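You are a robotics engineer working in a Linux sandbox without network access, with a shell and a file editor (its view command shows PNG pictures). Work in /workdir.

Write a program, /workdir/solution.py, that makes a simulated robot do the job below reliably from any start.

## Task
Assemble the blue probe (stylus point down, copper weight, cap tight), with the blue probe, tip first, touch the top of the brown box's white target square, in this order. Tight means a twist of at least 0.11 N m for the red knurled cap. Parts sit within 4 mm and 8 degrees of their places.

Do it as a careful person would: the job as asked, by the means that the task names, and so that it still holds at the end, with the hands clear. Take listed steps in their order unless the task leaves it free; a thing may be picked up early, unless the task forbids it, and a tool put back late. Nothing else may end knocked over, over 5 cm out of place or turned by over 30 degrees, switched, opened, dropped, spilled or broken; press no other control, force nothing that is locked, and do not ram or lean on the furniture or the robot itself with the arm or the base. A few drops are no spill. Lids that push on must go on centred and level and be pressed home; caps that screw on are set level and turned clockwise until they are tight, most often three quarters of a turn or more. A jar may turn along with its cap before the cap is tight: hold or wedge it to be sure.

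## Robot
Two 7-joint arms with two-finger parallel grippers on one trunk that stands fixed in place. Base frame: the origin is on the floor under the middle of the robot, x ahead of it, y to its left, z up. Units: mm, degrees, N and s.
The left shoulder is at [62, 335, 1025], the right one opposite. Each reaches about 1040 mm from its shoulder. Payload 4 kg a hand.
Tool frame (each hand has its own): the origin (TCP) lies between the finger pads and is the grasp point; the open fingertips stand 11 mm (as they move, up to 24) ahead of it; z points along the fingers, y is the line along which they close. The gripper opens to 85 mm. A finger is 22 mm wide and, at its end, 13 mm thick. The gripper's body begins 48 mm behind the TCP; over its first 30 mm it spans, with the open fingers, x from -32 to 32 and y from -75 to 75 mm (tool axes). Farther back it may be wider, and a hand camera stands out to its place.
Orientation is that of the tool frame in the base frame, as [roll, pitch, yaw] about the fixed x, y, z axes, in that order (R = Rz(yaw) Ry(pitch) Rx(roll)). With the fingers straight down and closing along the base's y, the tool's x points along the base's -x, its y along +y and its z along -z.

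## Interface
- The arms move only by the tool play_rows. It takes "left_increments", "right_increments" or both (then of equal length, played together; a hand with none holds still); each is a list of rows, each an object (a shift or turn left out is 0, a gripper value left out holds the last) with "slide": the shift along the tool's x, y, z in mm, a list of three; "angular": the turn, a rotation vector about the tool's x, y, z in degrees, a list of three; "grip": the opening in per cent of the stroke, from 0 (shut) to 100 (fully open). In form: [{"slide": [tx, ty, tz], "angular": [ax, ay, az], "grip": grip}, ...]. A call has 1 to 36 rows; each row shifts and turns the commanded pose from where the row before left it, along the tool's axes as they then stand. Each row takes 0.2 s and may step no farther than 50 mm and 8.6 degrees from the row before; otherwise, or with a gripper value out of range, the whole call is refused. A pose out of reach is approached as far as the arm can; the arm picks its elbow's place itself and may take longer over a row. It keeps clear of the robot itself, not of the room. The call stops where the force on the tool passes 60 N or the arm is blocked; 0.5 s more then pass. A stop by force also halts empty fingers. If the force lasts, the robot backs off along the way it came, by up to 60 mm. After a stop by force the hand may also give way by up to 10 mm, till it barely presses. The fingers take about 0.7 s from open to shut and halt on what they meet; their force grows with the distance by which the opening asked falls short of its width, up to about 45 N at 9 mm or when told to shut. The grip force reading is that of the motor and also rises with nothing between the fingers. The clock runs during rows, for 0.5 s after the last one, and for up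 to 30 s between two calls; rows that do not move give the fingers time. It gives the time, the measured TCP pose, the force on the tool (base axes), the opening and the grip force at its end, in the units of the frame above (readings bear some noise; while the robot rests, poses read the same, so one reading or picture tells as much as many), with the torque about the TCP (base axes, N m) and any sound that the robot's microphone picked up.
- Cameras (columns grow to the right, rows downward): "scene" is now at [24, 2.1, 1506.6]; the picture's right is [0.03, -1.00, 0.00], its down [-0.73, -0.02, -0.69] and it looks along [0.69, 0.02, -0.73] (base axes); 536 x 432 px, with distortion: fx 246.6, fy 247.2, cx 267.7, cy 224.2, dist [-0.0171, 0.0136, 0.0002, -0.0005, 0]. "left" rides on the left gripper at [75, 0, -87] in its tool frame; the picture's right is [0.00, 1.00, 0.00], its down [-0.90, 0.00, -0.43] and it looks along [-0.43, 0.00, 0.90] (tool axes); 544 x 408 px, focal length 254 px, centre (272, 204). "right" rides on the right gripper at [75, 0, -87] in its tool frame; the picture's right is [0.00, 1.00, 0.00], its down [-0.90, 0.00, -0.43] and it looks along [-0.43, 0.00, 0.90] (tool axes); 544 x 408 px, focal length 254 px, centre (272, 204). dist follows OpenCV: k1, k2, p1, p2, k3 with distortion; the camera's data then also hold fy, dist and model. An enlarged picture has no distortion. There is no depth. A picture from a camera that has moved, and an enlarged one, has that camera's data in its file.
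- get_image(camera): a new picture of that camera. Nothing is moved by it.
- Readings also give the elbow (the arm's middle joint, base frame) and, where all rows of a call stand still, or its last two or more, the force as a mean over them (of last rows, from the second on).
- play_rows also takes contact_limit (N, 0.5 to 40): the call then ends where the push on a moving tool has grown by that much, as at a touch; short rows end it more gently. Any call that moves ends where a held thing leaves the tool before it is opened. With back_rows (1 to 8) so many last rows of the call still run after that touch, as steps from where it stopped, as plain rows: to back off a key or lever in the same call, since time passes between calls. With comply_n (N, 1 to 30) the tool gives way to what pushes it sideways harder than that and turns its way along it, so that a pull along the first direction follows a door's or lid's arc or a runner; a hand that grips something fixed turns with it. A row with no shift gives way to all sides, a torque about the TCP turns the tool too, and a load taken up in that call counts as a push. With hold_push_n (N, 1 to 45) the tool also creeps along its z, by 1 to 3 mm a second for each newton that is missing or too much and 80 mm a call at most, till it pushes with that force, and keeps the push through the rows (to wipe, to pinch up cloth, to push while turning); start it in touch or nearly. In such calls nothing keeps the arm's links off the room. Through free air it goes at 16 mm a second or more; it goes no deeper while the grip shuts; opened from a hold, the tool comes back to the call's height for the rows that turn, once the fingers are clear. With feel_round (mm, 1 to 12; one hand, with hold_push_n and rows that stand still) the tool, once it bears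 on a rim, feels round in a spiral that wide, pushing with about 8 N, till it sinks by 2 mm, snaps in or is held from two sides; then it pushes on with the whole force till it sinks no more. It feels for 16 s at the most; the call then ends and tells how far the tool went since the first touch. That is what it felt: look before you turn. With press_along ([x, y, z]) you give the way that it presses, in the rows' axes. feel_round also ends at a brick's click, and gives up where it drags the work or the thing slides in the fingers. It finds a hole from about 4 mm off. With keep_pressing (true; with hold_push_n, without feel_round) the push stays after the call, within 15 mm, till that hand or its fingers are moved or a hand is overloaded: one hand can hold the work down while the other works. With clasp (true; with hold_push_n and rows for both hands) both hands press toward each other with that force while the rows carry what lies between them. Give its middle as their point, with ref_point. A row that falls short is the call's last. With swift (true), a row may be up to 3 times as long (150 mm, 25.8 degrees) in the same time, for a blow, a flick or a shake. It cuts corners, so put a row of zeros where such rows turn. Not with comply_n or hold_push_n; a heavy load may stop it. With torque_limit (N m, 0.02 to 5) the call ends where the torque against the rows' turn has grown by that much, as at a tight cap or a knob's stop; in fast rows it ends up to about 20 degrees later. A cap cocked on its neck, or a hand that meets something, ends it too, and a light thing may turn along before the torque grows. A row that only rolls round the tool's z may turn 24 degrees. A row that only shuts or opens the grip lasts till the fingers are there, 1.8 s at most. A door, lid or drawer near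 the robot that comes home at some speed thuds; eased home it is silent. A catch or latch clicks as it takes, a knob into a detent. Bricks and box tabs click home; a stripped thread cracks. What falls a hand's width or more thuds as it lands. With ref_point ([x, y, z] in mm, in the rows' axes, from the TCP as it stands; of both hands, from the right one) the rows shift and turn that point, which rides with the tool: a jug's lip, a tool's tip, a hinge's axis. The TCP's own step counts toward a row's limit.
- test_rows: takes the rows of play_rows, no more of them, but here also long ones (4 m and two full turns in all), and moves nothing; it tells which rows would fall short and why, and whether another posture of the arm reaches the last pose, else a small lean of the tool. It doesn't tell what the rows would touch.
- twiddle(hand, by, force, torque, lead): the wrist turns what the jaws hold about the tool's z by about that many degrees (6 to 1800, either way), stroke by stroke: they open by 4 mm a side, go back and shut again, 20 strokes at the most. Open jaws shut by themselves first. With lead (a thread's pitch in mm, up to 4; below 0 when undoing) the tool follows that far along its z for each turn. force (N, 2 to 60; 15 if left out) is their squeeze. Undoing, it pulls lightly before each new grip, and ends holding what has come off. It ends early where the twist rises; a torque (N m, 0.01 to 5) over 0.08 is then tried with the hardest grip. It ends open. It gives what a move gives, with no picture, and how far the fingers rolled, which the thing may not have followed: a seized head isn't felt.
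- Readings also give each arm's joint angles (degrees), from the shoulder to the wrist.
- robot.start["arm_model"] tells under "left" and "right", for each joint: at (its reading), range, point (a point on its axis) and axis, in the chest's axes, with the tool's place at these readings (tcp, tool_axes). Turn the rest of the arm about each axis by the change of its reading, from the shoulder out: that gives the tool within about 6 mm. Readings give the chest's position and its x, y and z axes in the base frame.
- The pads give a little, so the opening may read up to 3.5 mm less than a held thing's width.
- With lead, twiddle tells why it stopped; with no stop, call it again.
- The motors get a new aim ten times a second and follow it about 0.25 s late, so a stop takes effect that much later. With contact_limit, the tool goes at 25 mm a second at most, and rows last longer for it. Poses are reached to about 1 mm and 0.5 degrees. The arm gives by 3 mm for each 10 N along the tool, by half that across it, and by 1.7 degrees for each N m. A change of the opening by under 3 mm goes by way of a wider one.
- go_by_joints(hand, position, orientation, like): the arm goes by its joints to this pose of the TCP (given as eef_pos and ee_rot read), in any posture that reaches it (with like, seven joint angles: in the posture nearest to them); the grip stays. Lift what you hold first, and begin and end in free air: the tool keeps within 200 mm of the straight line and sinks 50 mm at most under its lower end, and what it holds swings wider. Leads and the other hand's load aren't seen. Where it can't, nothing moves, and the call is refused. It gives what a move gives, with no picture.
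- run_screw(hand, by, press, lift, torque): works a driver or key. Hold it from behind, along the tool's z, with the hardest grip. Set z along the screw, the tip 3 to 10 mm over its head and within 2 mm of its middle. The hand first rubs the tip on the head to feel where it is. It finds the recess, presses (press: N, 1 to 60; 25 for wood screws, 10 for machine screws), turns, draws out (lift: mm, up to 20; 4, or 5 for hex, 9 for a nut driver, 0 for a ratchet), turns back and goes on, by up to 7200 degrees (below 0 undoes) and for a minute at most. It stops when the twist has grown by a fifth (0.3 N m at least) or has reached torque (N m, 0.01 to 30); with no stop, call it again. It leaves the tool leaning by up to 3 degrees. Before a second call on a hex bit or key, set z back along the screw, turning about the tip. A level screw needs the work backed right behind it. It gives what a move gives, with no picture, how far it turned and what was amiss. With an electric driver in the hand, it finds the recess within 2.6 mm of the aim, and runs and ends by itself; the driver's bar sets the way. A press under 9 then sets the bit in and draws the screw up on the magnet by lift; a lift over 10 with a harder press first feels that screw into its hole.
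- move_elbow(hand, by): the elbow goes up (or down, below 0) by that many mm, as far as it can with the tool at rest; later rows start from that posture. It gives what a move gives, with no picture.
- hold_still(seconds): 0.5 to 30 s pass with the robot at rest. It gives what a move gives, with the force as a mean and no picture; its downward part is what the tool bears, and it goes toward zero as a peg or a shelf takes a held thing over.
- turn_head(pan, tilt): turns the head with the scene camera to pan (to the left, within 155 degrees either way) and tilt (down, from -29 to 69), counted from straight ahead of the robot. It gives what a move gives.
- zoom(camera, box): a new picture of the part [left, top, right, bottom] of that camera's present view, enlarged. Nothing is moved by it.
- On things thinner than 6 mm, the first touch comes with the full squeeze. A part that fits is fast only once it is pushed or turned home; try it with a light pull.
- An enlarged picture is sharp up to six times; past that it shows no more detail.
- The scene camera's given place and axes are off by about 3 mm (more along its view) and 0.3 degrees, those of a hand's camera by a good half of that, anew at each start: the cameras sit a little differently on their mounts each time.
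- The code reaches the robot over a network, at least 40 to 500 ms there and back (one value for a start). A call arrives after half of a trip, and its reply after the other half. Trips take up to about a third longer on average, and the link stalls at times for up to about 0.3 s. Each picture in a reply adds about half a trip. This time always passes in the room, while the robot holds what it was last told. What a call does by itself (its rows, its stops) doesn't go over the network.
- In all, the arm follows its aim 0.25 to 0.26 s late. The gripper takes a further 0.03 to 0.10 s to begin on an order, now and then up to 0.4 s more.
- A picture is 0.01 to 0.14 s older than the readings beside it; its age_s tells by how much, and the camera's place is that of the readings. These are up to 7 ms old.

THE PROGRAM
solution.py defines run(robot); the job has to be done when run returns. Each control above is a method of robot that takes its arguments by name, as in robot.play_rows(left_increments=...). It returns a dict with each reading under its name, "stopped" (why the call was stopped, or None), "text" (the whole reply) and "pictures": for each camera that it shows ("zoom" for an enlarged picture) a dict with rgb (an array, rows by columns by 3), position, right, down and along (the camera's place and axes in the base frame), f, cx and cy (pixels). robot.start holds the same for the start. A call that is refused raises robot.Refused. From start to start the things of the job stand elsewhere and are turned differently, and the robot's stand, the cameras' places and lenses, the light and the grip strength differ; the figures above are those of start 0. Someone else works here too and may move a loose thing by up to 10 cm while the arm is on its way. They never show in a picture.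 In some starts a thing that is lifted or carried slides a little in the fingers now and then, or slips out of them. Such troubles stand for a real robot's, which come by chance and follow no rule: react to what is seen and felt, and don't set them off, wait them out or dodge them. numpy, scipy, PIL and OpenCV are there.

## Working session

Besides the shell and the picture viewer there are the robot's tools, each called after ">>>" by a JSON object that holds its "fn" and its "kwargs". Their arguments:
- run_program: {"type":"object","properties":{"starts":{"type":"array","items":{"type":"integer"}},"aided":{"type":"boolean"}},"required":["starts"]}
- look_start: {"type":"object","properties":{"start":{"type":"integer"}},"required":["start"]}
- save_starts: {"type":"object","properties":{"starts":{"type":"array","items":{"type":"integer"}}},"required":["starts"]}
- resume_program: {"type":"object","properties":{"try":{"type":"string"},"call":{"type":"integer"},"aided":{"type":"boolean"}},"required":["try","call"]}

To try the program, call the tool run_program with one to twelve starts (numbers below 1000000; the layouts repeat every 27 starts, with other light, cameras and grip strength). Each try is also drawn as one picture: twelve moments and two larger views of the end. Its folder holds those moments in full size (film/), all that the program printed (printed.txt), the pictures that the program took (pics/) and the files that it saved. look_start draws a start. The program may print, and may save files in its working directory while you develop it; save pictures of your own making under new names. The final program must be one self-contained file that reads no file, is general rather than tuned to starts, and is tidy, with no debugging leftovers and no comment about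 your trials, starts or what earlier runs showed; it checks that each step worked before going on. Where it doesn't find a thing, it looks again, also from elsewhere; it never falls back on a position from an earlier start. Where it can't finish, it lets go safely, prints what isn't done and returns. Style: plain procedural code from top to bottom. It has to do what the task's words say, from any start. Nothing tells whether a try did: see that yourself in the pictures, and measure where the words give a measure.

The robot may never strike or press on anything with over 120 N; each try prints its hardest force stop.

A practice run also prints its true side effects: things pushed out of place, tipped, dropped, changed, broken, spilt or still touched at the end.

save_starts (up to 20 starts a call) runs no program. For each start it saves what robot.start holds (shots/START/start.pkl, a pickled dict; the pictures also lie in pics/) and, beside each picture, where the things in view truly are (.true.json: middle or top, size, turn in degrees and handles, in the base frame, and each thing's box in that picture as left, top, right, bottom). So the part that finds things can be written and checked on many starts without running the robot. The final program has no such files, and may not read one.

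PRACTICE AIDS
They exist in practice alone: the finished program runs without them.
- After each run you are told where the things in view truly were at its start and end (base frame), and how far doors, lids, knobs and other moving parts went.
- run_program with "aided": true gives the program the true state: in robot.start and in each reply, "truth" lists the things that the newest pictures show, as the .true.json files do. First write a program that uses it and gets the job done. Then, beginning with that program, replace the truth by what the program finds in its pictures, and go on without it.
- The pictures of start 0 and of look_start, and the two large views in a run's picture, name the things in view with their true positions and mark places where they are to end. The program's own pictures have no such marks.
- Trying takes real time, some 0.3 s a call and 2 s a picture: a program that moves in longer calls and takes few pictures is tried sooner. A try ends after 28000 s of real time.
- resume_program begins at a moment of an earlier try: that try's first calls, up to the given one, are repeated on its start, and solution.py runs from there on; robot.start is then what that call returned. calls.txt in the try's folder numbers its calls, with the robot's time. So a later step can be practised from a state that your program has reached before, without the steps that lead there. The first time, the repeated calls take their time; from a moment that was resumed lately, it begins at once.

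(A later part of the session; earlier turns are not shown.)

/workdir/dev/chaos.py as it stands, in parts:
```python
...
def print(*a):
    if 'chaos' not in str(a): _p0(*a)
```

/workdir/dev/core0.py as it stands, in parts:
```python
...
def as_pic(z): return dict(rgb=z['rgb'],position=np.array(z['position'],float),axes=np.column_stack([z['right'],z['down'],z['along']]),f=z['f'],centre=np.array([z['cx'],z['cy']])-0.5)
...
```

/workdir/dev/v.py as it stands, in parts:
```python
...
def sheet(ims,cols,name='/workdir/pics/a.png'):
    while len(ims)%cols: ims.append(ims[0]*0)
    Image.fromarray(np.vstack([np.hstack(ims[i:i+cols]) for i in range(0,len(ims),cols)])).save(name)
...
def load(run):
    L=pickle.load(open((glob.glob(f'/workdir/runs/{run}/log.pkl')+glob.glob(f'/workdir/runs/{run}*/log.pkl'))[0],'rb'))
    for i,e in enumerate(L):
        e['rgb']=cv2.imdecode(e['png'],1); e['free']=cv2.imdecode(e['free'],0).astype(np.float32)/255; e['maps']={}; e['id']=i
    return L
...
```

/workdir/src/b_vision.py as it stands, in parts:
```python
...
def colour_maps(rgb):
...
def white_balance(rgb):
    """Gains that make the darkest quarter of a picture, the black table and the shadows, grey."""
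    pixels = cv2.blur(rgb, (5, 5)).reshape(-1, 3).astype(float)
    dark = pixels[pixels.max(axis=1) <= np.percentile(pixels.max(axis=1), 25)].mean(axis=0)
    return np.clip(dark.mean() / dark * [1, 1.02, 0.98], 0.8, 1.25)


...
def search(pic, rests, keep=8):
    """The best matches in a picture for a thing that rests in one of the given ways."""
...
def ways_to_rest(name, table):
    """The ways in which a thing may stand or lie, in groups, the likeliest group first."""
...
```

```bash
cd /workdir && cat src/b_vision.py
```

```text
# ---------------------------------------------------------------- reading pictures

def colour_maps(rgb):
    hue, saturation, value = cv2.split(cv2.cvtColor(rgb.astype(np.float32) / 255, cv2.COLOR_RGB2HSV))

    def ramp(x, no, yes):
        return np.clip((x - no) / (yes - no), 0, 1)

    def tint(middle, width, least):
        off = np.abs((hue - middle + 180) % 360 - 180)
        return ramp(off, width + 6, width) * ramp(saturation, least - 0.12, least) * ramp(value, 0.06, 0.12)

    grey = ramp(saturation, 0.42, 0.28)
    return dict(red=tint(354, 12, 0.35), copper=tint(21, 9, 0.35), deep_copper=tint(16, 6, 0.35),
                brown=tint(32, 12, 0.3), blue=tint(221, 14, 0.3), steel=grey, white=grey * ramp(value, 0.5, 0.7))


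def white_balance(rgb):
    """Gains that make the darkest quarter of a picture, the black table and the shadows, grey."""
    pixels = cv2.blur(rgb, (5, 5)).reshape(-1, 3).astype(float)
    dark = pixels[pixels.max(axis=1) <= np.percentile(pixels.max(axis=1), 25)].mean(axis=0)
    return np.clip(dark.mean() / dark * [1, 1.02, 0.98], 0.8, 1.25)


def edge_tensor(rgb, blur):
    """Per pixel: the squared contrast, and its direction as a doubled angle."""
    image = cv2.GaussianBlur(np.sqrt(rgb.astype(np.float32) + 10), (0, 0), blur)
    gx, gy = (cv2.Sobel(image, cv2.CV_32F, *d, scale=blur / 8) for d in ((1, 0), (0, 1)))
    return np.dstack([(gx * gx + gy * gy).mean(axis=2), (gx * gx - gy * gy).mean(axis=2), 2 * (gx * gy).mean(axis=2)])


def sample(image, pixels):
    return cv2.remap(image, pixels.astype(np.float32), None, cv2.INTER_LINEAR)


def prepared(pic, mm_per_pixel, distance):
    """The picture at about this scale, with its edge and colour maps."""
    scale = min(1, 2 ** (round(2 * np.log2(distance / pic['f'] / mm_per_pixel)) / 2))
    if scale not in pic['maps']:
        rgb, free = (cv2.resize(pic[key], None, fx=scale, fy=scale, interpolation=cv2.INTER_AREA)
                     for key in ('rgb', 'free'))
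        tensor = edge_tensor(rgb, 0.8) * free[..., None]
        sides = tensor / (tensor[..., :1] + 0.1 ** 2)
        pic['maps'][scale] = dict(free=free, tensor=tensor, sides=sides, colours=colour_maps(rgb))
    return dict(pic, f=pic['f'] * scale, centre=(pic['centre'] + 0.5) * scale - 0.5, **pic['maps'][scale])


def edges_in(pic, thing):
    """A thing's edge points (in its own axes), their pixels and normals, and its coloured spots."""
    p, R = thing['p'], thing['R']
    points, tangents, spots = outline(thing['shape'], (pic['position'] - p) @ R)
    pixels = project(pic, p + points @ R.T)
    along = unit(project(pic, p + (points + 0.1 * tangents) @ R.T) - pixels)
    return points, pixels, along[:, ::-1] * [1, -1], spots


def doubled(normals):
    return np.c_[normals[:, 0] ** 2 - normals[:, 1] ** 2, 2 * normals[:, 0] * normals[:, 1]]


def likeness(view, thing, places):
    """How well edges and colours agree (0 to 1) with the thing put at each of these places."""
    points, _, normals, spots = edges_in(view, thing)
    origins = ((places - view['position']) @ view['axes']).astype(np.float32)

    def pixels_of(local):
        d = origins[:, None] + (local @ thing['R'].T @ view['axes']).astype(np.float32)
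        return d[..., :2] * (np.float32(view['f']) / d[..., 2:]) + view['centre'].astype(np.float32)

    pixels = pixels_of(points)
    score = np.einsum('pnk,nk->p', sample(view['sides'], pixels)[..., 1:], doubled(normals))
    score /= np.maximum(sample(view['free'], pixels).sum(axis=1), 0.7 * len(points))
    for colour, local in spots.items():
        pixels = pixels_of(local)
        free = sample(view['free'], pixels)
        share = (sample(view['colours'][colour], pixels) * free).sum(axis=1) / (free.sum(axis=1) + 0.1)
        score *= np.minimum(1, share / 0.55)
    return score


def judge(pic, thing):
    view = prepared(pic, thing['shape']['grain'] / 2, np.linalg.norm(thing['p'] - pic['position']))
    return float(likeness(view, thing, thing['p'][None])[0])


def nearest_edges(pic, thing, reach):
    """For a thing's edge points: the edge in the picture that lies within this many mm."""
    distance = np.linalg.norm(thing['p'] - pic['position'])
    view = prepared(pic, reach / 4, distance)
    points, pixels, normals, _ = edges_in(view, thing)
    mm = distance / view['f']
    steps = np.linspace(-1, 1, 25) * max(reach / mm, 2)
    tensor = sample(view['tensor'], pixels[:, None] + steps[:, None] * normals[:, None])
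    across = np.sqrt(np.maximum(np.einsum('nsk,nk->ns', tensor[..., 1:], doubled(normals)), 0))
    peaks = (across[:, 1:-1] >= across[:, :-2]) & (across[:, 1:-1] > across[:, 2:])
    merit = peaks * across[:, 1:-1] / (across[:, 1:-1] + 0.3) * (1 - 0.7 * np.linspace(-1, 1, 25)[1:-1] ** 2)
    best, rows = merit.argmax(axis=1) + 1, np.arange(len(points))
    before, at, after = (across[rows, best + k] for k in (-1, 0, 1))
    summit = np.clip((after - before) / (4 * at - 2 * (before + after) + 1e-6), -1, 1)
    offset = steps[best] + (steps[1] - steps[0]) * summit
    found = (pixels + offset[:, None] * normals - view['centre']) / view['f']
    return points, found, normals * distance, merit.max(axis=1) / len(points)


def edge_misses(pic, thing, match):
    """By how many mm a thing's edge points miss the edges that were found for them."""
    points, found, normals, _ = match
    seen = (project(pic, thing['p'] + points @ thing['R'].T) - pic['centre']) / pic['f']
    return ((seen - found) * normals).sum(axis=1)


def adjust(arrange, spread, reaches):
    """Fit the values x so that the things in arrange(x), a list of (picture, thing), meet
    the pictures' edges. The spread tells how far each value may be from zero."""
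    spread = np.array(spread, float)
    x = np.zeros(len(spread))
    for reach in reaches:
        matches = [nearest_edges(pic, thing, reach) for pic, thing in arrange(x)]

        def misses(x):
            return np.concatenate([edge_misses(*pair, match) for pair, match in zip(arrange(x), matches)])

        miss, trust = misses(x), np.concatenate([m[3] for m in matches]) * 70 / reach ** 2
        slope = np.column_stack([(misses(x + 0.01 * e) - miss) / 0.01 for e in np.eye(len(x))])
        change = np.zeros(len(x))
        for _ in range(5):
            weighted = slope.T * trust / (1 + ((miss + slope @ change) / (reach / 3)) ** 2)
            change = -np.linalg.solve(weighted @ slope + np.diag(spread ** -2), weighted @ miss + x / spread ** 2)
        x += change
    return x


def refine(thing, pics, spread, reaches=(3, 3, 2, 1.5, 1), axes=np.eye(3)):
    """The thing fitted to the pictures. The spread bounds its shifts and turns along the axes."""
    def moved(x):
        return dict(thing, p=thing['p'] + axes @ x[:3], R=turn(axes @ x[3:]) @ thing['R'])

    reaches = np.array(reaches) * thing['shape']['grain']
    x = adjust(lambda x: [(pic, moved(x)) for pic in pics], spread, reaches)
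    return dict(moved(x), score=min(judge(pic, moved(x)) for pic in pics))


def search(pic, rests, keep=8):
    """The best matches in a picture for a thing that rests in one of the given ways."""
    guesses = []
    for rest in rests:
        grain, height = rest['shape']['grain'], rest['p'][2]
        distance = np.linalg.norm(point_at(pic, middle_of(pic), height) - pic['position'])
        view = prepared(pic, grain * 1.3, distance)
        pixels = seeds(view, rest['shape'])
        cells = (pixels * 4 / view['f']).astype(int) @ [1, 1000]
        for cell in np.unique(cells):
            places = point_at(view, pixels[cells == cell], height)
            score = likeness(view, dict(rest, p=places.mean(axis=0)), places)
            for _ in range(3):
                guesses.append(dict(rest, p=places[score.argmax()], score=score.max()))
                score[np.linalg.norm(places - guesses[-1]['p'], axis=1) < 5 * grain] = -1
    guesses.sort(key=lambda guess: -guess['score'])
    fits = [refine(guess, [pic], guess['spread']) for guess in guesses[:keep]]
    return sorted(fits, key=lambda fit: -fit['score'])


def middle_of(pic):
    return np.array(pic['rgb'].shape[1::-1]) / 2


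def seeds(view, shape):
    """Pixels at which it is worth trying the shape: its colour, with edges near by."""
    colour = [part[-1] for part in shape.get('rounds', shape.get('blocks')) if part[-1]][-1]
    likely = cv2.blur(view['colours'][colour], (5, 5)) > 0.3
    if colour == 'steel':
        likely &= cv2.blur(view['sides'][..., 0], (15, 15)) > 0.25
    likely &= view['free'] > 0.5
    return np.argwhere(likely[::2, ::2])[:, ::-1] * 2.0


def ways_to_rest(name, table):
    """The ways in which a thing may stand or lie, in groups, the likeliest group first."""
    def rests(shape, heights, headings, tilt, sway, give=0.5):
        return [dict(shape=shape, p=UP * (table + h), R=tilted(a, tilt), spread=(9, 9, give, sway, sway, 15))
                for h in heights for a in headings]

    def level(shape, height, headings, tilt, sway):
        """On the table, the rack or the box."""
        return rests(shape, [height, height + 30, height + 60], headings, tilt, sway)

    def leaning(shape, height, step, tilts):
        return [rest for tilt in tilts for rest in rests(shape, [height], range(0, 360, step), tilt, 10, 15)]

    if name == 'stylus':
        return [rests(RACKED_STYLUS, [66], [0], 0, 4), level(STYLUS, 7.5, range(0, 360, 6), 83, 4),
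                leaning(STYLUS, 60, 8, (30, 55))]
    if name == 'stuck stylus':
        return [rests(STYLUS_HEAD, [126], [0], 0, 6)]
    if name == 'stuck weight':
        return [rests(WEIGHT, [130], [0], 0, 6, 2)]
    if name == 'weight':
        return [level(WEIGHT, 14, [0], 0, 1) + level(WEIGHT, 6.8, range(0, 180, 15), 90, 2),
                leaning(WEIGHT, 25, 20, (30, 60))]
    if name == 'cap':
        return [level(CAP, 9.5, [0], 0, 1) + rests(CAP, [120], [0], 0, 3, 3) + level(CAP, 9.5, [0], 180, 1)
                + rests(CAP, [15.6], range(0, 360, 15), 90, 2), leaning(CAP, 25, 30, (25, 55, 125, 155))]
    if name == 'stand':
        return [rests(OPEN_PROBE, [88], [0], 0, 0.1)]
    if name == 'probe':
        return [level(CLOSED_PROBE, 14.3, range(0, 360, 6), 86, 4), leaning(CLOSED_PROBE, 60, 8, (20, 40, 60))]
    if name == 'box':
        return [rests(BOX, [60], range(0, 180, 5), 0, 0.1)]
    return [rests(SQUARE, [66], range(0, 90, 10), 0, 8, 2)]
```

```bash
cd /workdir && cat src/f_job.py; cat src/a_shapes.py; cat dev/v.py; grep -n "brown\|'box'\|overview" src/e_handle.py src/c_motion.py
```

```text
# ---------------------------------------------------------------- the job

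TIGHT, PITCH = 0.2, 1.5         # the cap's torque in N m, well over the 0.11 asked for, and its thread's pitch
TRIES, PATIENCE = 10, 6000      # the tries at a step, and the time in s after which none is repeated


def uppermost_part(robot):
    """What shows in the barrel from straight above: 'nothing', the 'stylus', the 'weight', or a 'stuck' part."""
    mouth = WORLD['stand']['p'] + UP * MOUTH
    hand = nearer_hand(mouth)
    park(robot, other(hand))
    R = view_pose(hand, mouth, 0, 25)[1]
    go_over(robot, hand, np.append((mouth - R @ CAMERAS[hand]['position'])[:2], clear_height(hand, R)), R)
    pic = photograph(robot, hand, mouth, 40)
    rgb = cv2.blur(pic['rgb'], (5, 5))

    def colours(depth, radii):
        rings = np.array([round_about(mouth - UP * depth, radius, 36) for radius in radii])
        return sample(rgb, project(pic, rings)).astype(float)

    # A dark gap runs all round a part that has sunk in; one that is stuck in the mouth covers it.
    darkest = colours(0, np.arange(5.4, 8.3, 0.2)).max(axis=2).min(axis=0)
    if np.percentile(darkest, 92) > 0.6 * np.median(colours(0, [9.8])):
        return 'stuck'

    # Deep down shows the blue wall, the copper weight or the grey stylus.
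    red, _, blue = colours(50, [4.6])[0].T
    blueness = np.median((blue - red) / (blue + red + 10))
    return 'nothing' if blueness > 0.36 else 'weight' if blueness < -0.14 else 'stylus'


def insert(robot, name):
    """Drop the stylus or the weight into the barrel."""
    uppermost = uppermost_part(robot)
    if uppermost == name:
        return
    look_around(robot)
    goal = WORLD['stand']['p'] + UP * (MOUTH + 1.5 - GRIPS[name]['down_to'])
    stuck = uppermost == 'stuck' and inspect(robot, 'stuck ' + name, goal)
    hand = pick_up(robot, name, stuck or locate(robot, name), goal)
    if not fit_into(robot, hand, goal):
        raise Setback(f'the {name} does not go into the barrel')
    let_go(robot, hand)
    WORLD[name] = dict(p=goal)
    if uppermost_part(robot) != name:
        raise Setback(f'the {name} has not sunk into the barrel')


def insert_stylus(robot):
    insert(robot, 'stylus')


def insert_weight(robot):
    insert(robot, 'weight')


def cap_height(cap):
    """How high the cap sits over the origin of the probe's stand, if it is level and on its axis."""
    if cap is None or cap['R'][2, 2] < np.cos(np.radians(7)):
        return np.inf
    x, y, z = cap['p'] - WORLD['stand']['p']
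    return z if np.hypot(x, y) < 3 else np.inf


def cap_on_stand(robot):
    return inspect(robot, 'cap', WORLD['stand']['p'] + UP * CAP_SET)


def set_cap(robot, cap):
    goal = WORLD['stand']['p'] + UP * CAP_SET
    hand = pick_up(robot, 'cap', cap, goal)
    fit_into(robot, hand, goal)
    let_go(robot, hand)
    WORLD['cap'] = dict(p=goal)
    if cap_height(cap_on_stand(robot)) > CAP_SET + 4:
        raise Setback('the cap does not sit on its thread')


def plan_hands():
    """Which hand turns the cap, its pose above it, and the other hand's pose beside the barrel."""
    stand, points = WORLD['stand']['p'], hand_points(48)
    plans = []
    for hand in SIDE:
        over = upright_at(hand, stand + UP * CAP_SET, grip_offset('cap', 0, 12), 0, points)
        beside = upright_at(other(hand), stand, grip_offset('probe', 85, 12), 85, points)
        plans.append((over[0] + beside[0], hand, over[1:], beside[1:]))
    return min(plans, key=lambda plan: plan[0])[1:]


def reach_round(robot, hand, p, R):
    approach(robot, hand, p, R)
    grip(robot, hand, 48)
    lower_to(robot, hand, p, R)
    settle(robot, hand, p)


def twist(robot, hand, by):
    """Turn the cap. Returns True once it has taken the tightening torque."""
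    torque, lead = (TIGHT, PITCH) if by > 0 else (2 * TIGHT, -PITCH)
    READINGS.update(robot.twiddle(hand=hand, by=by, force=25, torque=torque, lead=lead))
    AIM[hand] = tool_pose(hand)
    return 'rose to the torque' in READINGS['text']


def tighten_cap(robot):
    """One hand holds the barrel while the other screws the cap down."""
    look_around(robot)
    map_heights()
    turner, over, beside = plan_hands()
    holder = other(turner)
    reach_round(robot, holder, *beside)
    close_on(robot, holder, 'probe')
    reach_round(robot, turner, *over)
    if WORLD.pop('cap_cocked', False):
        twist(robot, turner, -360)
    tight = any(twist(robot, turner, 1080) for _ in range(4))
    let_go(robot, turner)
    park(robot, turner)
    grip(robot, holder, 48)
    height = cap_height(cap_on_stand(robot))
    if not tight or height > (CAP_SET + CAP_TIGHT) / 2:
        WORLD['cap_cocked'] = tight
        raise Setback('the cap is not screwed home')


def close_probe(robot):
    look_around(robot)
    cap = locate(robot, 'cap')
    if cap_height(cap) > CAP_SET + 4:
        set_cap(robot, cap)
    tighten_cap(robot)


def find_probe(robot):
    """The assembled probe: in its stand, or else wherever it lies."""
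    cap = cap_on_stand(robot)
    WORLD['stand_empty'] = cap_height(cap) == np.inf
    if WORLD['stand_empty']:
        return locate(robot, 'probe')
    return dict(shape=CLOSED_PROBE, p=cap['p'] - UP * CAP_TIGHT, R=np.eye(3), views=cap['views'])


def check_tip_over(robot, hand, square):
    """Make sure, looking between the fingers, that the square lies under the probe's tip."""
    pic = photograph(robot, hand, square['p'], 90, hide_hand=False)
    insist_held(hand)
    probe = held_thing(hand)
    paint_over(pic['free'], edges_in(pic, probe)[1], 0)
    now = refine(square, [pic], (3, 3, 0.3, 1, 1, 3))
    if now['score'] < SURE * 0.6 or np.linalg.norm((tip_of(probe) - now['p'])[:2]) > 8:
        raise Setback('the white square is not under the tip')


def touch_square(robot):
    look_around(robot)
    square = locate(robot, 'square')
    probe = find_probe(robot)
    goal = square['p'] - UP * lower_end(probe)
    hand = pick_up(robot, 'probe', probe, goal)
    p = bring_over(robot, hand, goal)
    lower_to(robot, hand, p + UP * 8, AIM[hand][1])
    check_tip_over(robot, hand, square)

    # The stylus slides some mm into the barrel before it bears on the weight and the cap.
    felt = not slide(robot, hand, p - UP * 18, step=2, contact_limit=3)
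    insist_held(hand)
    if not felt or tool_pose(hand)[0][2] > p[2] + 2:
        raise Setback('the tip did not meet the square at its height')
    press_down(robot, hand, 3)
    check_tip_over(robot, hand, square)


def stow_probe(robot):
    home = WORLD['stand']['p']
    hand = next(iter(HELD), None)
    if hand is None:
        look_around(robot)
        probe = find_probe(robot)
        if np.linalg.norm(probe['p'] - home) < 4:
            return
        hand = pick_up(robot, 'probe', probe, home)
    if not fit_into(robot, hand, home):
        raise Setback('the probe does not go into its stand')
    let_go(robot, hand)
    WORLD['probe'] = dict(p=home)
    if cap_height(cap_on_stand(robot)) > CAP_TIGHT + 3:
        raise Setback('the probe does not sit in its stand')


STEPS = [(calibrate, 'find the probe'),
         (insert_stylus, 'put the stylus in'),
         (insert_weight, 'put the weight in'),
         (close_probe, 'screw the cap on'),
         (touch_square, 'touch the white square'),
         (stow_probe, 'put the probe back')]


def withdraw(robot):
    """Set down what is still held, and get both hands clear, the upper one first."""
    for hand in sorted(SIDE, key=lambda h: -AIM[h][0][2]):
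        if still_held(hand):
            attempt(robot, put_back, hand)
        attempt(robot, clear_away, hand)


def persevere(robot, step):
    """Try a step till it works, or till tries or time have run out."""
    for _ in range(TRIES):
        WORLD['trying'] = []
        if attempt(robot, step):
            return True
        WORLD['failed'] += WORLD['trying']
        withdraw(robot)
        if READINGS['clock'] > PATIENCE:
            break
    return False


def run(robot):
    begin(robot)
    for number, (step, _) in enumerate(STEPS):
        if not persevere(robot, step):
            print('Not done:', ', '.join(task for _, task in STEPS[number:]))
            return
    withdraw(robot)
    print('Done: the probe is assembled, has touched the white square and stands in its holder.')
"""Assemble the blue probe and touch the white target square with its tip.

Units are mm, degrees and N. A "thing" is a dict with a shape, a place p and axes R;
the third axis of a part points to the end that is up once the probe is assembled.
"""
from itertools import product

import cv2
import numpy as np
from scipy.spatial.transform import Rotation

UP = np.array([0.0, 0.0, 1.0])

# Shapes are made of round sections (z0, z1, r0, r1, colour), blocks (low corner, high
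# corner, colour) and further visible rings (z, r). "grain" is their finest detail.
HEAD = [(-8, 7, 6.8, 6.8, 'steel'), (7, 8, 6.8, 5.9, None)]
SHAFT = [(-62, -55, 0.5, 2.5, None), (-55, -8, 2.5, 2.5, 'steel')]
BARREL = [(-28, 18, 12.85, 12.85, 'blue')]
STYLUS = dict(grain=0.8, rounds=SHAFT + HEAD)
RACKED_STYLUS = dict(grain=0.8, rounds=[(-36, -8, 2.5, 2.5, 'steel')] + HEAD)
STYLUS_HEAD = dict(grain=0.8, rounds=HEAD)
STYLUS_SHAFT = dict(grain=0.8, rounds=SHAFT)
WEIGHT = dict(grain=0.8, rounds=[(-14, -13, 5.9, 6.8, None), (-13, 13, 6.8, 6.8, 'copper'), (13, 14, 6.8, 5.9, None)])
CAP = dict(grain=1.0, rings=[(-9.5, 11.6)], rounds=[(-9.5, 6.3, 15.6, 15.6, 'red'), (6.3, 9.6, 15.6, 12.8, None)])
OPEN_PROBE = dict(grain=1.2, rings=[(29, 8.7)],
                  rounds=[(-88, -83, 39.8, 39.8, None), (-83, -28, 18.9, 18.9, 'steel'),
                          (18, 28.2, 11.2, 11.2, None), (28.2, 29, 11.2, 10.5, None)] + BARREL)
CLOSED_PROBE = dict(grain=1.0,
                    rounds=[(-78, -71, 0.5, 2.5, None), (-71, -48, 2.5, 2.5, None),
                            (-48, -46, 6.5, 8.3, None), (-46, -28, 8.3, 8.3, None),
                            (18.5, 34.3, 15.6, 15.6, 'red'), (34.3, 37.6, 15.6, 12.8, None)] + BARREL)
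BOX = dict(grain=2.5, blocks=[((-75, -55, -60), (75, 55, 0), 'brown')])
SQUARE = dict(grain=1.0, blocks=[((-12.5, -12.5, -5), (12.5, 12.5, 0), 'white')])

# Heights over the probe's origin: its mouth, and the cap's middle when set on and when tight.
MOUTH, CAP_SET, CAP_TIGHT = 29, 33, 28


# ---------------------------------------------------------------- geometry

def unit(v):
    return v / np.maximum(np.linalg.norm(v, axis=-1, keepdims=True), 1e-9)


def turn(vector):
    return Rotation.from_rotvec(vector, degrees=True).as_matrix()


def turn_between(R0, R1):
    return Rotation.from_matrix(R0.T @ R1).as_rotvec(degrees=True)


def tilted(heading, tilt):
    """Axes whose z leans from straight up toward the heading."""
    return turn(UP * heading) @ turn([0, tilt, 0])


def project(pic, points):
    d = (points - pic['position']) @ pic['axes']
    return d[..., :2] / np.maximum(d[..., 2:], 1) * pic['f'] + pic['centre']


def point_at(pic, pixels, height):
    """Where the rays through these pixels meet a level plane."""
    rays = np.insert((pixels - pic['centre']) / pic['f'], 2, 1, axis=-1) @ pic['axes'].T
    return pic['position'] + rays * (height - pic['position'][2]) / np.minimum(rays[..., 2:], -0.05)


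def within(shape, points, margin=0.0):
    x, y, z = np.moveaxis(points, -1, 0)
    hit = np.zeros(z.shape, bool)
    for z0, z1, r0, r1, _ in shape.get('rounds', ()):
        radius = np.interp(z, (z0, z1), (r0, r1))
        hit |= (z > z0 - margin) & (z < z1 + margin) & (np.hypot(x, y) < radius + margin)
    for low, high, _ in shape.get('blocks', ()):
        hit |= np.all((points > np.subtract(low, margin)) & (points < np.add(high, margin)), axis=-1)
    return hit


def outline(shape, eye):
    """Points on the edges that show from the eye, their directions, and coloured spots."""
    step, curves = 2.2 * shape['grain'], []

    def ring(z, r, *paint):
        a = np.linspace(0, 2 * np.pi, int(6.3 * r / step) + 1, endpoint=False)
        curves.append((np.c_[r * np.cos(a), r * np.sin(a), z + 0 * a], np.c_[-np.sin(a), np.cos(a), 0 * a], *paint))

    def line(a, b, *paint):
        count = int(np.linalg.norm(b - a) / step) + 1
        share = (np.arange(count)[:, None] + 0.5) / count
        curves.append((a + share * (b - a), np.tile(unit(b - a), (count, 1)), *paint))

    rims = set()
    for z, r in shape.get('rings', ()):
        ring(z, r, None, None)
    for z0, z1, r0, r1, colour in shape.get('rounds', ()):
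        paint = colour, UP * (z0 + z1) / 2
        for rim in {(z0, r0), (z1, r1)} - rims:
            ring(*rim, *paint)
            rims.add(rim)
        graze = (r0 + (r1 - r0) * (eye[2] - z0) / (z1 - z0)) / max(np.hypot(*eye[:2]), 1e-6)
        if abs(graze) < 1:
            for a in np.arctan2(eye[1], eye[0]) + np.arccos(graze) * np.array([-1, 1]):
                out = np.array([np.cos(a), np.sin(a), 0])
                line(r0 * out + z0 * UP, r1 * out + z1 * UP, *paint)
    for low, high, colour in shape.get('blocks', ()):
        corners = block_corners(low, high)
        for i, j in ((i, i + k) for i in range(8) for k in (1, 2, 4) if not i & k):
            line(corners[i], corners[j], colour, corners.mean(axis=0))

    every = np.vstack([c[0] for c in curves])
    sight = every[:, None] + unit(eye - every)[:, None] * np.geomspace(0.5, 70, 14)[:, None]
    shows = ~within(shape, sight, -0.02).any(axis=1)
    spots = {}
    for (points, _, colour, middle), seen in zip(curves, np.split(shows, np.cumsum([len(c[0]) for c in curves]))):
        if colour and seen.any():
            spots.setdefault(colour, []).extend(0.7 * points[seen][::2] + 0.3 * middle)
    return every[shows], np.vstack([c[1] for c in curves])[shows], {c: np.array(s) for c, s in spots.items()}


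def lower_end(part):
    return part['shape']['rounds'][0][0]


def tip_of(part):
    return part['p'] + part['R'][:, 2] * lower_end(part)


def block_corners(low, high):
    return np.array([[x, y, z] for x in (low[0], high[0]) for y in (low[1], high[1]) for z in (low[2], high[2])], float)

import pickle,sys,time,glob,os
for f in ('a_shapes','b_vision'): exec(open(f'/workdir/src/{f}.py').read())
from PIL import Image
def as_pic(z):
    return dict(rgb=z['rgb'],position=np.array(z['position'],float),axes=np.column_stack([z['right'],z['down'],z['along']]),f=z['f'],centre=np.array([z['cx'],z['cy']])-0.5,maps={},free=np.ones(z['rgb'].shape[:2],np.float32))
def draw(pic,things,size=300,mm=None,text=''):
    t=things[0]; c=project(pic,t['p']); d=np.linalg.norm(t['p']-pic['position'])
    pts=np.vstack([edges_in(pic,t)[1] for t in things[:1]]); lo,hi=pts.min(0),pts.max(0); c=(lo+hi)/2; h=(hi-lo).max()*0.65
    if mm: h=mm/2*pic['f']/d
    k=size/2/h; M=np.array([[k,0,size/2-k*c[0]],[0,k,size/2-k*c[1]]])
    im=cv2.warpAffine(pic['rgb'],M,(size,size),flags=cv2.INTER_CUBIC)
    for t,col in zip(things,[(0,255,0),(255,255,0),(255,0,255)]):
        for u in edges_in(pic,t)[1]@M[:,:2].T+M[:,2]: cv2.circle(im,(int(u[0]*16),int(u[1]*16)),16,col,-1,cv2.LINE_AA,4)
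    cv2.putText(im,text,(2,12),0,0.42,(255,255,0),1,cv2.LINE_AA)
    return im
def sheet(ims,cols,name='/workdir/pics/a.png'):
    while len(ims)%cols: ims.append(ims[0]*0)
    Image.fromarray(np.vstack([np.hstack(ims[i:i+cols]) for i in range(0,len(ims),cols)])).save(name)
TN={'stylus':'steel stylus','weight':'copper weight','cap':'red knurled cap','stand':'blue probe','probe':'blue probe','box':'brown test box','square':'white target square'}
TZ={'stylus':27,'weight':0,'cap':0,'stand':9,'probe':9,'box':30,'square':2.5}
def load(run):
    L=pickle.load(open((glob.glob(f'/workdir/runs/{run}/log.pkl')+glob.glob(f'/workdir/runs/{run}*/log.pkl'))[0],'rb'))
    for i,e in enumerate(L):
        e['rgb']=cv2.imdecode(e['png'],1); e['free']=cv2.imdecode(e['free'],0).astype(np.float32)/255; e['maps']={}; e['id']=i
    return L
def whole(e,things,scale=0.7,text=''):
    im=e['rgb'].copy(); im[e['free']<0.5]=im[e['free']<0.5]//2+np.array([0,0,50],np.uint8)
    for t,col in zip(things,[(0,255,0),(255,255,0),(255,0,255)]):
        for u in edges_in(e,t)[1]: cv2.circle(im,(int(u[0]*16),int(u[1]*16)),22,col,-1,cv2.LINE_AA,4)
    im=cv2.resize(im,(int(544*scale),int(408*scale)),interpolation=cv2.INTER_AREA)
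    cv2.putText(im,text,(2,12),0,0.42,(255,255,0),1,cv2.LINE_AA); return im
_c,_s=np.cos(np.radians(25.5)),np.sin(np.radians(25.5))
MOUNT=np.column_stack([[0,1,0],[-_c,0,-_s],[-_s,0,_c]])
def nominal(L):
    for e in L:
        if e['camera']!='scene':
            p,R=e['tool'][e['camera']]; e['position']=p+R@[75,0,-87]; e['axes']=R@MOUNT
    return L
src/e_handle.py:21:    """The pixels that show the dark table, or the brown floor and box."""
src/e_handle.py:22:    brown = cv2.blur(colour_maps(pic['rgb'])['brown'], (9, 9)) > 0.3
src/e_handle.py:23:    return np.maximum(dark_table(pic), cv2.morphologyEx(brown.astype(np.float32), cv2.MORPH_OPEN, np.ones((45, 45))))
src/e_handle.py:28:    table, stand, box, overview = WORLD['table'], WORLD['stand']['p'], WORLD['box'], WORLD['overview']
src/e_handle.py:29:    bare, clutter = dark_table(overview), 1 - uncluttered(overview)
src/e_handle.py:34:        copper = colour_maps(overview['rgb'])['deep_copper']
src/e_handle.py:35:        on_rack = np.all([sample(copper, project(overview, ground(h))) > 0.5 for h in (38, 52)], axis=0)
src/e_handle.py:40:    solid = np.array([sample(clutter, project(overview, ground(h))) > 0.5 for h in levels])
src/e_handle.py:42:        paint_over(bare, edges_in(overview, target)[1], 1)
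src/e_handle.py:47:    bare = sample(bare, project(overview, ground())) > 0.5
```

```bash
cd /workdir && ls runs/030_start555102 runs/030_start555102/pics | head -80; cat runs/030_start555102/printed.txt; ls shots | wc -l; ls shots | tr '\n' ' '
```

```text
runs/030_start555102:
calls.txt
film
film.png
pics
printed.txt
solution.py

runs/030_start555102/pics:
000_left.json
000_left.png
000_right.json
000_right.png
000_scene.json
000_scene.png
005_zoom.json
005_zoom.png
010_zoom.json
010_zoom.png
015_zoom.json
015_zoom.png
021_zoom.json
021_zoom.png
029_zoom.json
029_zoom.png
034_zoom.json
034_zoom.png
038_zoom.json
038_zoom.png
043_zoom.json
043_zoom.png
047_zoom.json
047_zoom.png
048_zoom.json
048_zoom.png
050_zoom.json
050_zoom.png
051_zoom.json
051_zoom.png
052_zoom.json
052_zoom.png
054_zoom.json
054_zoom.png
056_zoom.json
056_zoom.png
058_zoom.json
058_zoom.png
060_zoom.json
060_zoom.png
065_zoom.json
065_zoom.png
070_zoom.json
070_zoom.png
077_zoom.json
077_zoom.png
089_zoom.json
089_zoom.png
091_zoom.json
091_zoom.png
107_zoom.json
107_zoom.png
110_zoom.json
110_zoom.png
114_zoom.json
114_zoom.png
115_zoom.json
115_zoom.png
116_zoom.json
116_zoom.png
122_zoom.json
122_zoom.png
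127_zoom.json
127_zoom.png
134_zoom.json
134_zoom.png
145_zoom.json
145_zoom.png
147_zoom.json
147_zoom.png
167_zoom.json
Setback: the square is nowhere to be seen
Setback: the box is nowhere to be seen
Setback: the box is nowhere to be seen
Setback: the box is nowhere to be seen
Setback: the box is nowhere to be seen
Setback: the box is nowhere to be seen
Setback: the box is nowhere to be seen
Setback: the box is nowhere to be seen
Setback: the box is nowhere to be seen
Setback: the box is nowhere to be seen
Not done: touch the white square, put the probe back
40
0 1 10 11 12 13 14 15 16 17 18 19 2 20 21 22 23 24 25 26 27 28 29 3 30 31 32 33 34 35 36 37 38 39 4 5 6 7 8 9 
```

```bash
cd /workdir && sed -n 1,70p src/e_handle.py; cat runs/030_start555102/pics/047_zoom.json; cat > dev/t40.py <<'E'
exec(open('/workdir/dev/v.py').read())
import json
def rd(run,n,kind='zoom'):
    z=json.load(open(f'/workdir/runs/{run}/pics/{n:03d}_{kind}.json')); z['rgb']=np.array(Image.open(f'/workdir/runs/{run}/pics/{n:03d}_{kind}.png').convert('RGB')); return z
run='030_start555102'
g=white_balance(rd(run,0,'scene')['rgb']); print('gains',g)
z=rd(run,47); print({k:v for k,v in z.items() if k!='rgb'})
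E
python dev/t40.py
```

```text
# ---------------------------------------------------------------- choosing poses

# Per part: its width, how far down its axis the pads reach, how far ahead of the TCP its axis passes,
# the angles between fingers and axis at which it can be fitted, and the length and force of its fit.
GRIPS = dict(stylus=dict(shape=STYLUS, width=14, down_to=-3, ahead=17.5, angles=range(20, 101, 10), entry=11, force=4),
             weight=dict(shape=WEIGHT, width=14, down_to=-2, ahead=17.5, angles=range(20, 101, 10), entry=11, force=4),
             cap=dict(shape=CAP, width=31, down_to=-5, ahead=12, angles=range(0, 101, 10), entry=6.5, force=4),
             probe=dict(shape=CLOSED_PROBE, width=26, down_to=-9, ahead=12, angles=[85], entry=19, force=12))


def dark_table(pic):
    rgb = cv2.blur(pic['rgb'], (3, 3)).astype(np.float32)
    brightness = rgb.max(axis=2)
    dark = (brightness < 1.9 * np.percentile(brightness, 20)) & (rgb.min(axis=2) > 0.55 * brightness - 5)
    return cv2.morphologyEx(dark.astype(np.float32), cv2.MORPH_CLOSE, np.ones((5, 5)))


def uncluttered(pic):
    """The pixels that show the dark table, or the brown floor and box."""
    brown = cv2.blur(colour_maps(pic['rgb'])['brown'], (9, 9)) > 0.3
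    return np.maximum(dark_table(pic), cv2.morphologyEx(brown.astype(np.float32), cv2.MORPH_OPEN, np.ones((45, 45))))


def map_heights(target=None):
    """Height maps of what the hands must miss, each with a price for every point that dips in."""
    table, stand, box, overview = WORLD['table'], WORLD['stand']['p'], WORLD['box'], WORLD['overview']
    bare, clutter = dark_table(overview), 1 - uncluttered(overview)
    radius = np.linalg.norm((ground() - stand)[..., :2], axis=-1)
    known = np.select([radius < 16, radius < 20, within(BOX, (ground(30) - box['p']) @ box['R'])],
                      [60 if WORLD.get('stand_empty') else 113, 60, 66])
    if target and target['shape'] is STYLUS:                # it may lie beside the standing weight
        copper = colour_maps(overview['rgb'])['deep_copper']
        on_rack = np.all([sample(copper, project(overview, ground(h))) > 0.5 for h in (38, 52)], axis=0)
        known = np.maximum(known, 58 * on_rack)

    # Whatever else stands out from the table is taken to be as tall as the pictures allow.
    levels = np.arange(4, 37, 8)
    solid = np.array([sample(clutter, project(overview, ground(h))) > 0.5 for h in levels])
    if target:
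        paint_over(bare, edges_in(overview, target)[1], 1)
        for pic in target['views']:
            empty = uncluttered(pic) * pic['free']
            paint_over(empty, edges_in(pic, target)[1], 1)
            solid &= [sample(empty, project(pic, ground(h))) < 0.5 for h in levels]
    bare = sample(bare, project(overview, ground())) > 0.5
    WORLD['room'] = cv2.distanceTransform(bare.astype(np.uint8), cv2.DIST_L2, 3) * CELL
    unknown = (solid * levels[:, None, None]).max(axis=0)

    def widened(heights, mm):
        kernel = cv2.getStructuringElement(cv2.MORPH_ELLIPSE, (2 * int(mm / CELL) + 1,) * 2)
        heights = cv2.dilate(heights.astype(np.float32), kernel)
        heights += mm * (heights > 0)
        if target and 34 < target['p'][2] - table < 80:     # what it rests on is not in the way
            support = 30 if target['p'][2] - table < 64 else 60
            heights[(heights > support) & (heights < support + 22)] = support
        return table + heights

    WORLD['heights'] = [(widened(known, 4), 3.0), (widened(known, 14), 0.02),
                        (widened(unknown, 2), 0.8), (widened(unknown, 6), 0.2), (widened(unknown, 10), 0.02)]


def hand_points(opening):
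    points = []
    for low, high in hand_blocks(opening):
        mesh = 7 if high[2] > 0 else 14
        grid = np.meshgrid(*(np.linspace(a, b, int((b - a) / mesh) + 2) for a, b in zip(low, high)))
        points.append(np.column_stack([g.ravel() for g in grid]))
    return np.vstack(points)
{"position": [19.7, 5.9, 1500.4], "right": [0.0772, -0.997, 0.0], "down": [-0.7767, -0.0601, -0.6269], "along": [0.6251, 0.0484, -0.7791], "f": 856.6, "cx": 207.8, "cy": 220.8, "age_s": 0.042}gains [0.96495733 0.99527835 1.04383487]
{'position': [19.7, 5.9, 1500.4], 'right': [0.0772, -0.997, 0.0], 'down': [-0.7767, -0.0601, -0.6269], 'along': [0.6251, 0.0484, -0.7791], 'f': 856.6, 'cx': 207.8, 'cy': 220.8, 'age_s': 0.042}
```

```bash
cd /workdir && cat >> dev/t40.py <<'E'
def P(run,n,g):
    pic=as_pic(rd(run,n)); pic['rgb']=np.clip(pic['rgb']*g,0,255).astype(np.uint8); return pic
ims=[]
for n in (47,235):
    pic=P(run,n,g)
    m=colour_maps(pic['rgb'])['brown']
    fits=search(pic,ways_to_rest('box',800)[0])
    print(n,[(f['p'].round(),round(f['score'],2)) for f in fits[:4]])
    ims+=[pic['rgb'],np.dstack([m*255]*3).astype(np.uint8)]
    print(pic['rgb'].shape)
sheet(ims,2)
E
python dev/t40.py; python - <<'E'
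import json,glob
for f in sorted(glob.glob('/workdir/shots/9/pics/*scene*.true.json')): print(open(f).read()[:2500])
E
```

```text
gains [0.96495733 0.99527835 1.04383487]
{'position': [19.7, 5.9, 1500.4], 'right': [0.0772, -0.997, 0.0], 'down': [-0.7767, -0.0601, -0.6269], 'along': [0.6251, 0.0484, -0.7791], 'f': 856.6, 'cx': 207.8, 'cy': 220.8, 'age_s': 0.042}
47 [(array([710.,  35., 860.]), 0.42), (array([709.,  35., 860.]), 0.41), (array([709.,  51., 860.]), 0.31), (array([710.,  55., 860.]), 0.27)]
(434, 536, 3)
235 [(array([720.,  43., 860.]), 0.61), (array([1150., -447.,  860.]), 0.58), (array([1154., -471.,  860.]), 0.52), (array([1150., -447.,  860.]), 0.51)]
(434, 536, 3)
{"time_s": 0.0, "things": [{"name": "steel stylus", "centre": [484.0, -73.0, 839.0], "size": [14.0, 14.0, 70.0], "yaw": -146.0, "tilt": 2, "foot_top_z": [804.0, 874.0], "box": [336, 201, 342, 211]}, {"name": "copper weight", "centre": [440.0, -103.0, 844.0], "size": [14.0, 14.0, 28.0], "yaw": -146.0, "tilt": 0, "foot_top_z": [830.0, 858.0], "box": [342, 217, 348, 224]}, {"name": "red knurled cap", "centre": [576.0, 86.0, 809.0], "size": [31.0, 31.0, 19.0], "yaw": 132.0, "tilt": 0, "foot_top_z": [800.0, 819.0], "box": [292, 178, 301, 187]}, {"name": "blue probe", "centre": [566.0, -14.0, 879.0], "size": [26.0, 26.0, 78.0], "yaw": -135.0, "tilt": 0, "foot_top_z": [840.0, 918.0], "box": [322, 168, 332, 185]}, {"name": "white target square", "centre": [717.0, 50.0, 862.0], "size": [25.0, 25.0, 5.0], "yaw": 122.0, "tilt": 0, "foot_top_z": [860.0, 865.0], "box": [312, 145, 321, 151]}, {"name": "grey stylus rack", "centre": [462.0, -88.0, 818.0], "size": [100.0, 44.0, 36.0], "yaw": -146.0, "tilt": 0, "foot_top_z": [800.0, 836.0], "box": [326, 203, 352, 235]}, {"name": "red test square", "centre": [499.0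, -364.0, 809.0], "size": [40.0, 40.0, 12.0], "yaw": -37.0, "tilt": 0, "foot_top_z": [803.0, 815.0], "box": [412, 224, 431, 240]}, {"name": "green test triangle", "centre": [611.0, -205.0, 807.0], "size": [52.0, 45.0, 14.0], "yaw": -25.0, "tilt": 0, "foot_top_z": [800.0, 814.0], "box": [370, 190, 385, 203]}, {"name": "grey sample tray", "centre": [548.0, -371.0, 810.0], "size": [170.0, 150.0, 20.0], "yaw": -45.0, "tilt": 0, "foot_top_z": [800.0, 820.0], "box": [389, 194, 461, 250]}, {"name": "blue test disc", "centre": [598.0, -378.0, 810.0], "size": [44.0, 44.0, 14.0], "yaw": -45.0, "tilt": 0, "foot_top_z": [803.0, 817.0], "box": [418, 204, 434, 215]}, {"name": "aluminium gauge cube", "centre": [672.0, -304.0, 815.0], "size": [30.0, 30.0, 30.0], "yaw": -57.0, "tilt": 0, "foot_top_z": [800.0, 830.0], "box": [398, 181, 413, 194]}, {"name": "brass test cylinder", "centre": [693.0, -226.0, 820.0], "size": [25.0, 25.0, 40.0], "yaw": -45.0, "tilt": 0, "foot_top_z": [800.0, 840.0], "box": [379, 171, 390, 183]}, {"name": "green target square", "centre": [742.0, 90.0, 862.0], "size": [25.0, 25.0, 5.0], "yaw": -151.0, "tilt": 0, "foot_top_z": [860.0, 865.0], "box": [303, 139, 312, 144]}, {"name": "white reset button", "centre": [633.0, -512.0, 877.0], "handles": [[633.0, -512.0, 881.0]], "moves": "slides", "axis": [0.0, 0.0, -1.0], "now": -0.0, "shut_open": [0.0, 4.0], "box
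```

View /workdir/pics/a.png

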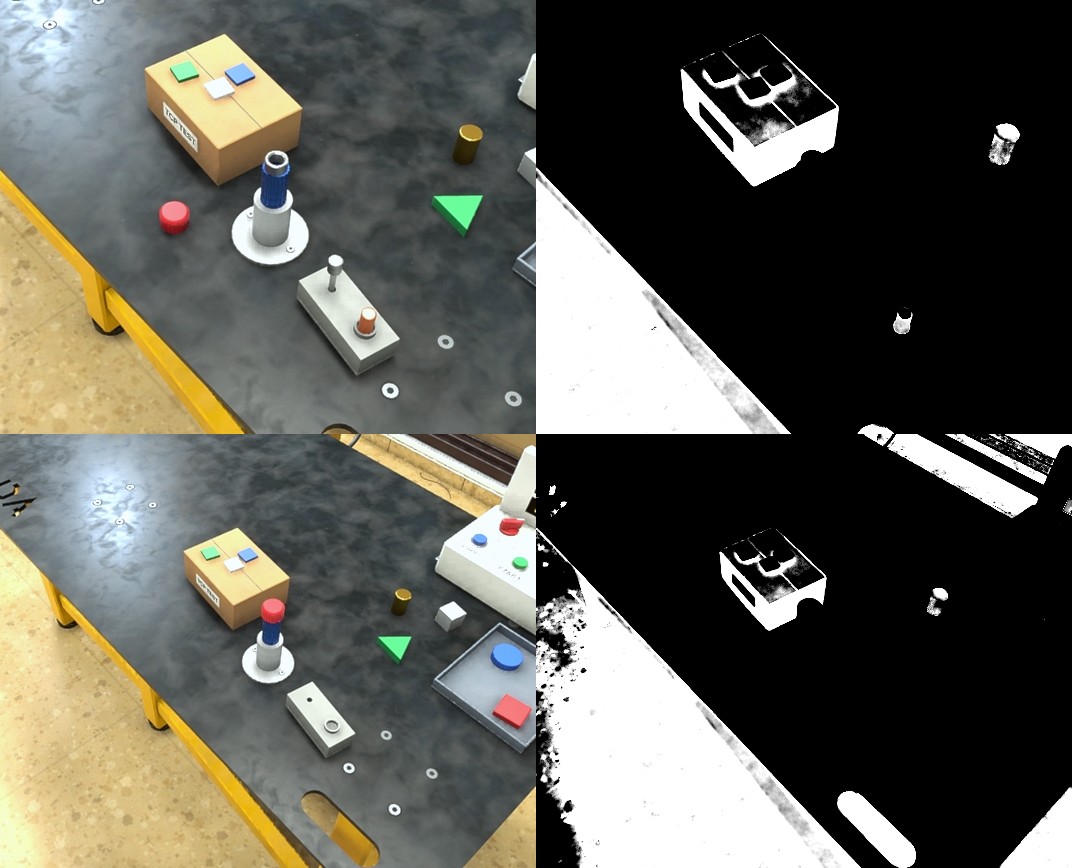

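```bash
cd /workdir && cat > dev/t41.py <<'E'
exec(open('/workdir/dev/v.py').read())
import json
def rd(run,n,kind='zoom'):
    z=json.load(open(f'/workdir/runs/{run}/pics/{n:03d}_{kind}.json')); z['rgb']=np.array(Image.open(f'/workdir/runs/{run}/pics/{n:03d}_{kind}.png').convert('RGB')); return z
run='030_start555102'
g=white_balance(rd(run,0,'scene')['rgb'])
z=rd(run,47)
for nm,(x,y) in dict(top1=(225,55),top2=(230,125),top3=(275,105),side=(205,150),side2=(245,155),floor=(40,380)).items():
    raw=z['rgb'][y-2:y+3,x-2:x+3].reshape(-1,3).mean(0); c=np.clip(raw*g,0,255)
    print(nm,raw.round(),c.round(),cv2.cvtColor((c/255).astype(np.float32)[None,None],cv2.COLOR_RGB2HSV).round(2))
E
python dev/t41.py; ls runs | wc -l; ls runs | sed 's/_start.*//' | uniq -c | tr '\n' ' '
```

```text
top1 [255. 245. 170.] [246. 244. 178.] [[[58.1   0.28  0.96]]]
top2 [255. 228. 155.] [246. 227. 162.] [[[46.76  0.34  0.96]]]
top3 [255. 236. 159.] [246. 234. 165.] [[[51.63  0.33  0.96]]]
side [161. 118.  74.] [156. 118.  77.] [[[31.03  0.5   0.61]]]
side2 [126.  94.  58.] [121.  93.  61.] [[[31.97  0.5   0.48]]]
floor [232. 201. 135.] [224. 200. 141.] [[[42.67  0.37  0.88]]]
104
      1 002       1 004       1 005       1 006       1 007       1 008       1 009       1 010       1 011      12 012       1 013       4 014       4 015       1 016       1 017       6 018       1 019       4 020       1 021       6 022       4 023       4 024       4 025       4 026       2 027      12 028      12 029      12 030 
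```

>>> {"fn": "save_starts", "kwargs": {"starts": [2000,2001,2002,2003,2004,2005,2006,2007,2008,2009,2010,2011,2012,2013,2014,2015,2016,2017,2018,2019]}}

```text
shots/2000: start.pkl, pics/000_scene.true.json, pics/000_right.true.json, pics/000_left.true.json
shots/2001: start.pkl, pics/000_scene.true.json, pics/000_right.true.json, pics/000_left.true.json
shots/2002: start.pkl, pics/000_scene.true.json, pics/000_right.true.json, pics/000_left.true.json
shots/2003: start.pkl, pics/000_scene.true.json, pics/000_right.true.json, pics/000_left.true.json
shots/2004: start.pkl, pics/000_scene.true.json, pics/000_right.true.json, pics/000_left.true.json
shots/2005: start.pkl, pics/000_scene.true.json, pics/000_right.true.json, pics/000_left.true.json
shots/2006: start.pkl, pics/000_scene.true.json, pics/000_right.true.json, pics/000_left.true.json
shots/2007: start.pkl, pics/000_scene.true.json, pics/000_right.true.json, pics/000_left.true.json
shots/2008: start.pkl, pics/000_scene.true.json, pics/000_right.true.json, pics/000_left.true.json
shots/2009: start.pkl, pics/000_scene.true.json, pics/000_right.true.json, pics/000_left.true.json
shots/2010: start.pkl, pics/000_scene.true.json, pics/000_right.true.json, pics/000_left.true.json
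shots/2011: start.pkl, pics/000_scene.true.json, pics/000_right.true.json, pics/000_left.true.json
shots/2012: start.pkl, pics/000_scene.true.json, pics/000_right.true.json, pics/000_left.true.json
shots/2013: start.pkl, pics/000_scene.true.json, pics/000_right.true.json, pics/000_left.true.json
shots/2014: start.pkl, pics/000_scene.true.json, pics/000_right.true.json, pics/000_left.true.json
shots/2015: start.pkl, pics/000_scene.true.json, pics/000_right.true.json, pics/000_left.true.json
shots/2016: start.pkl, pics/000_scene.true.json, pics/000_right.true.json, pics/000_left.true.json
shots/2017: start.pkl, pics/000_scene.true.json, pics/000_right.true.json, pics/000_left.true.json
shots/2018: start.pkl, pics/000_scene.true.json, pics/000_right.true.json, pics/000_left.true.json
shots/2019: start.pkl, pics/000_scene.true.json, pics/000_right.true.json, pics/000_left.true.json
```

```bash
ls /workdir/shots/2000 /workdir/shots/2000/pics
```

```text
/workdir/shots/2000:
pics
start.pkl

/workdir/shots/2000/pics:
000_left.json
000_left.png
000_left.true.json
000_right.json
000_right.png
000_right.true.json
000_scene.json
000_scene.png
000_scene.true.json
```

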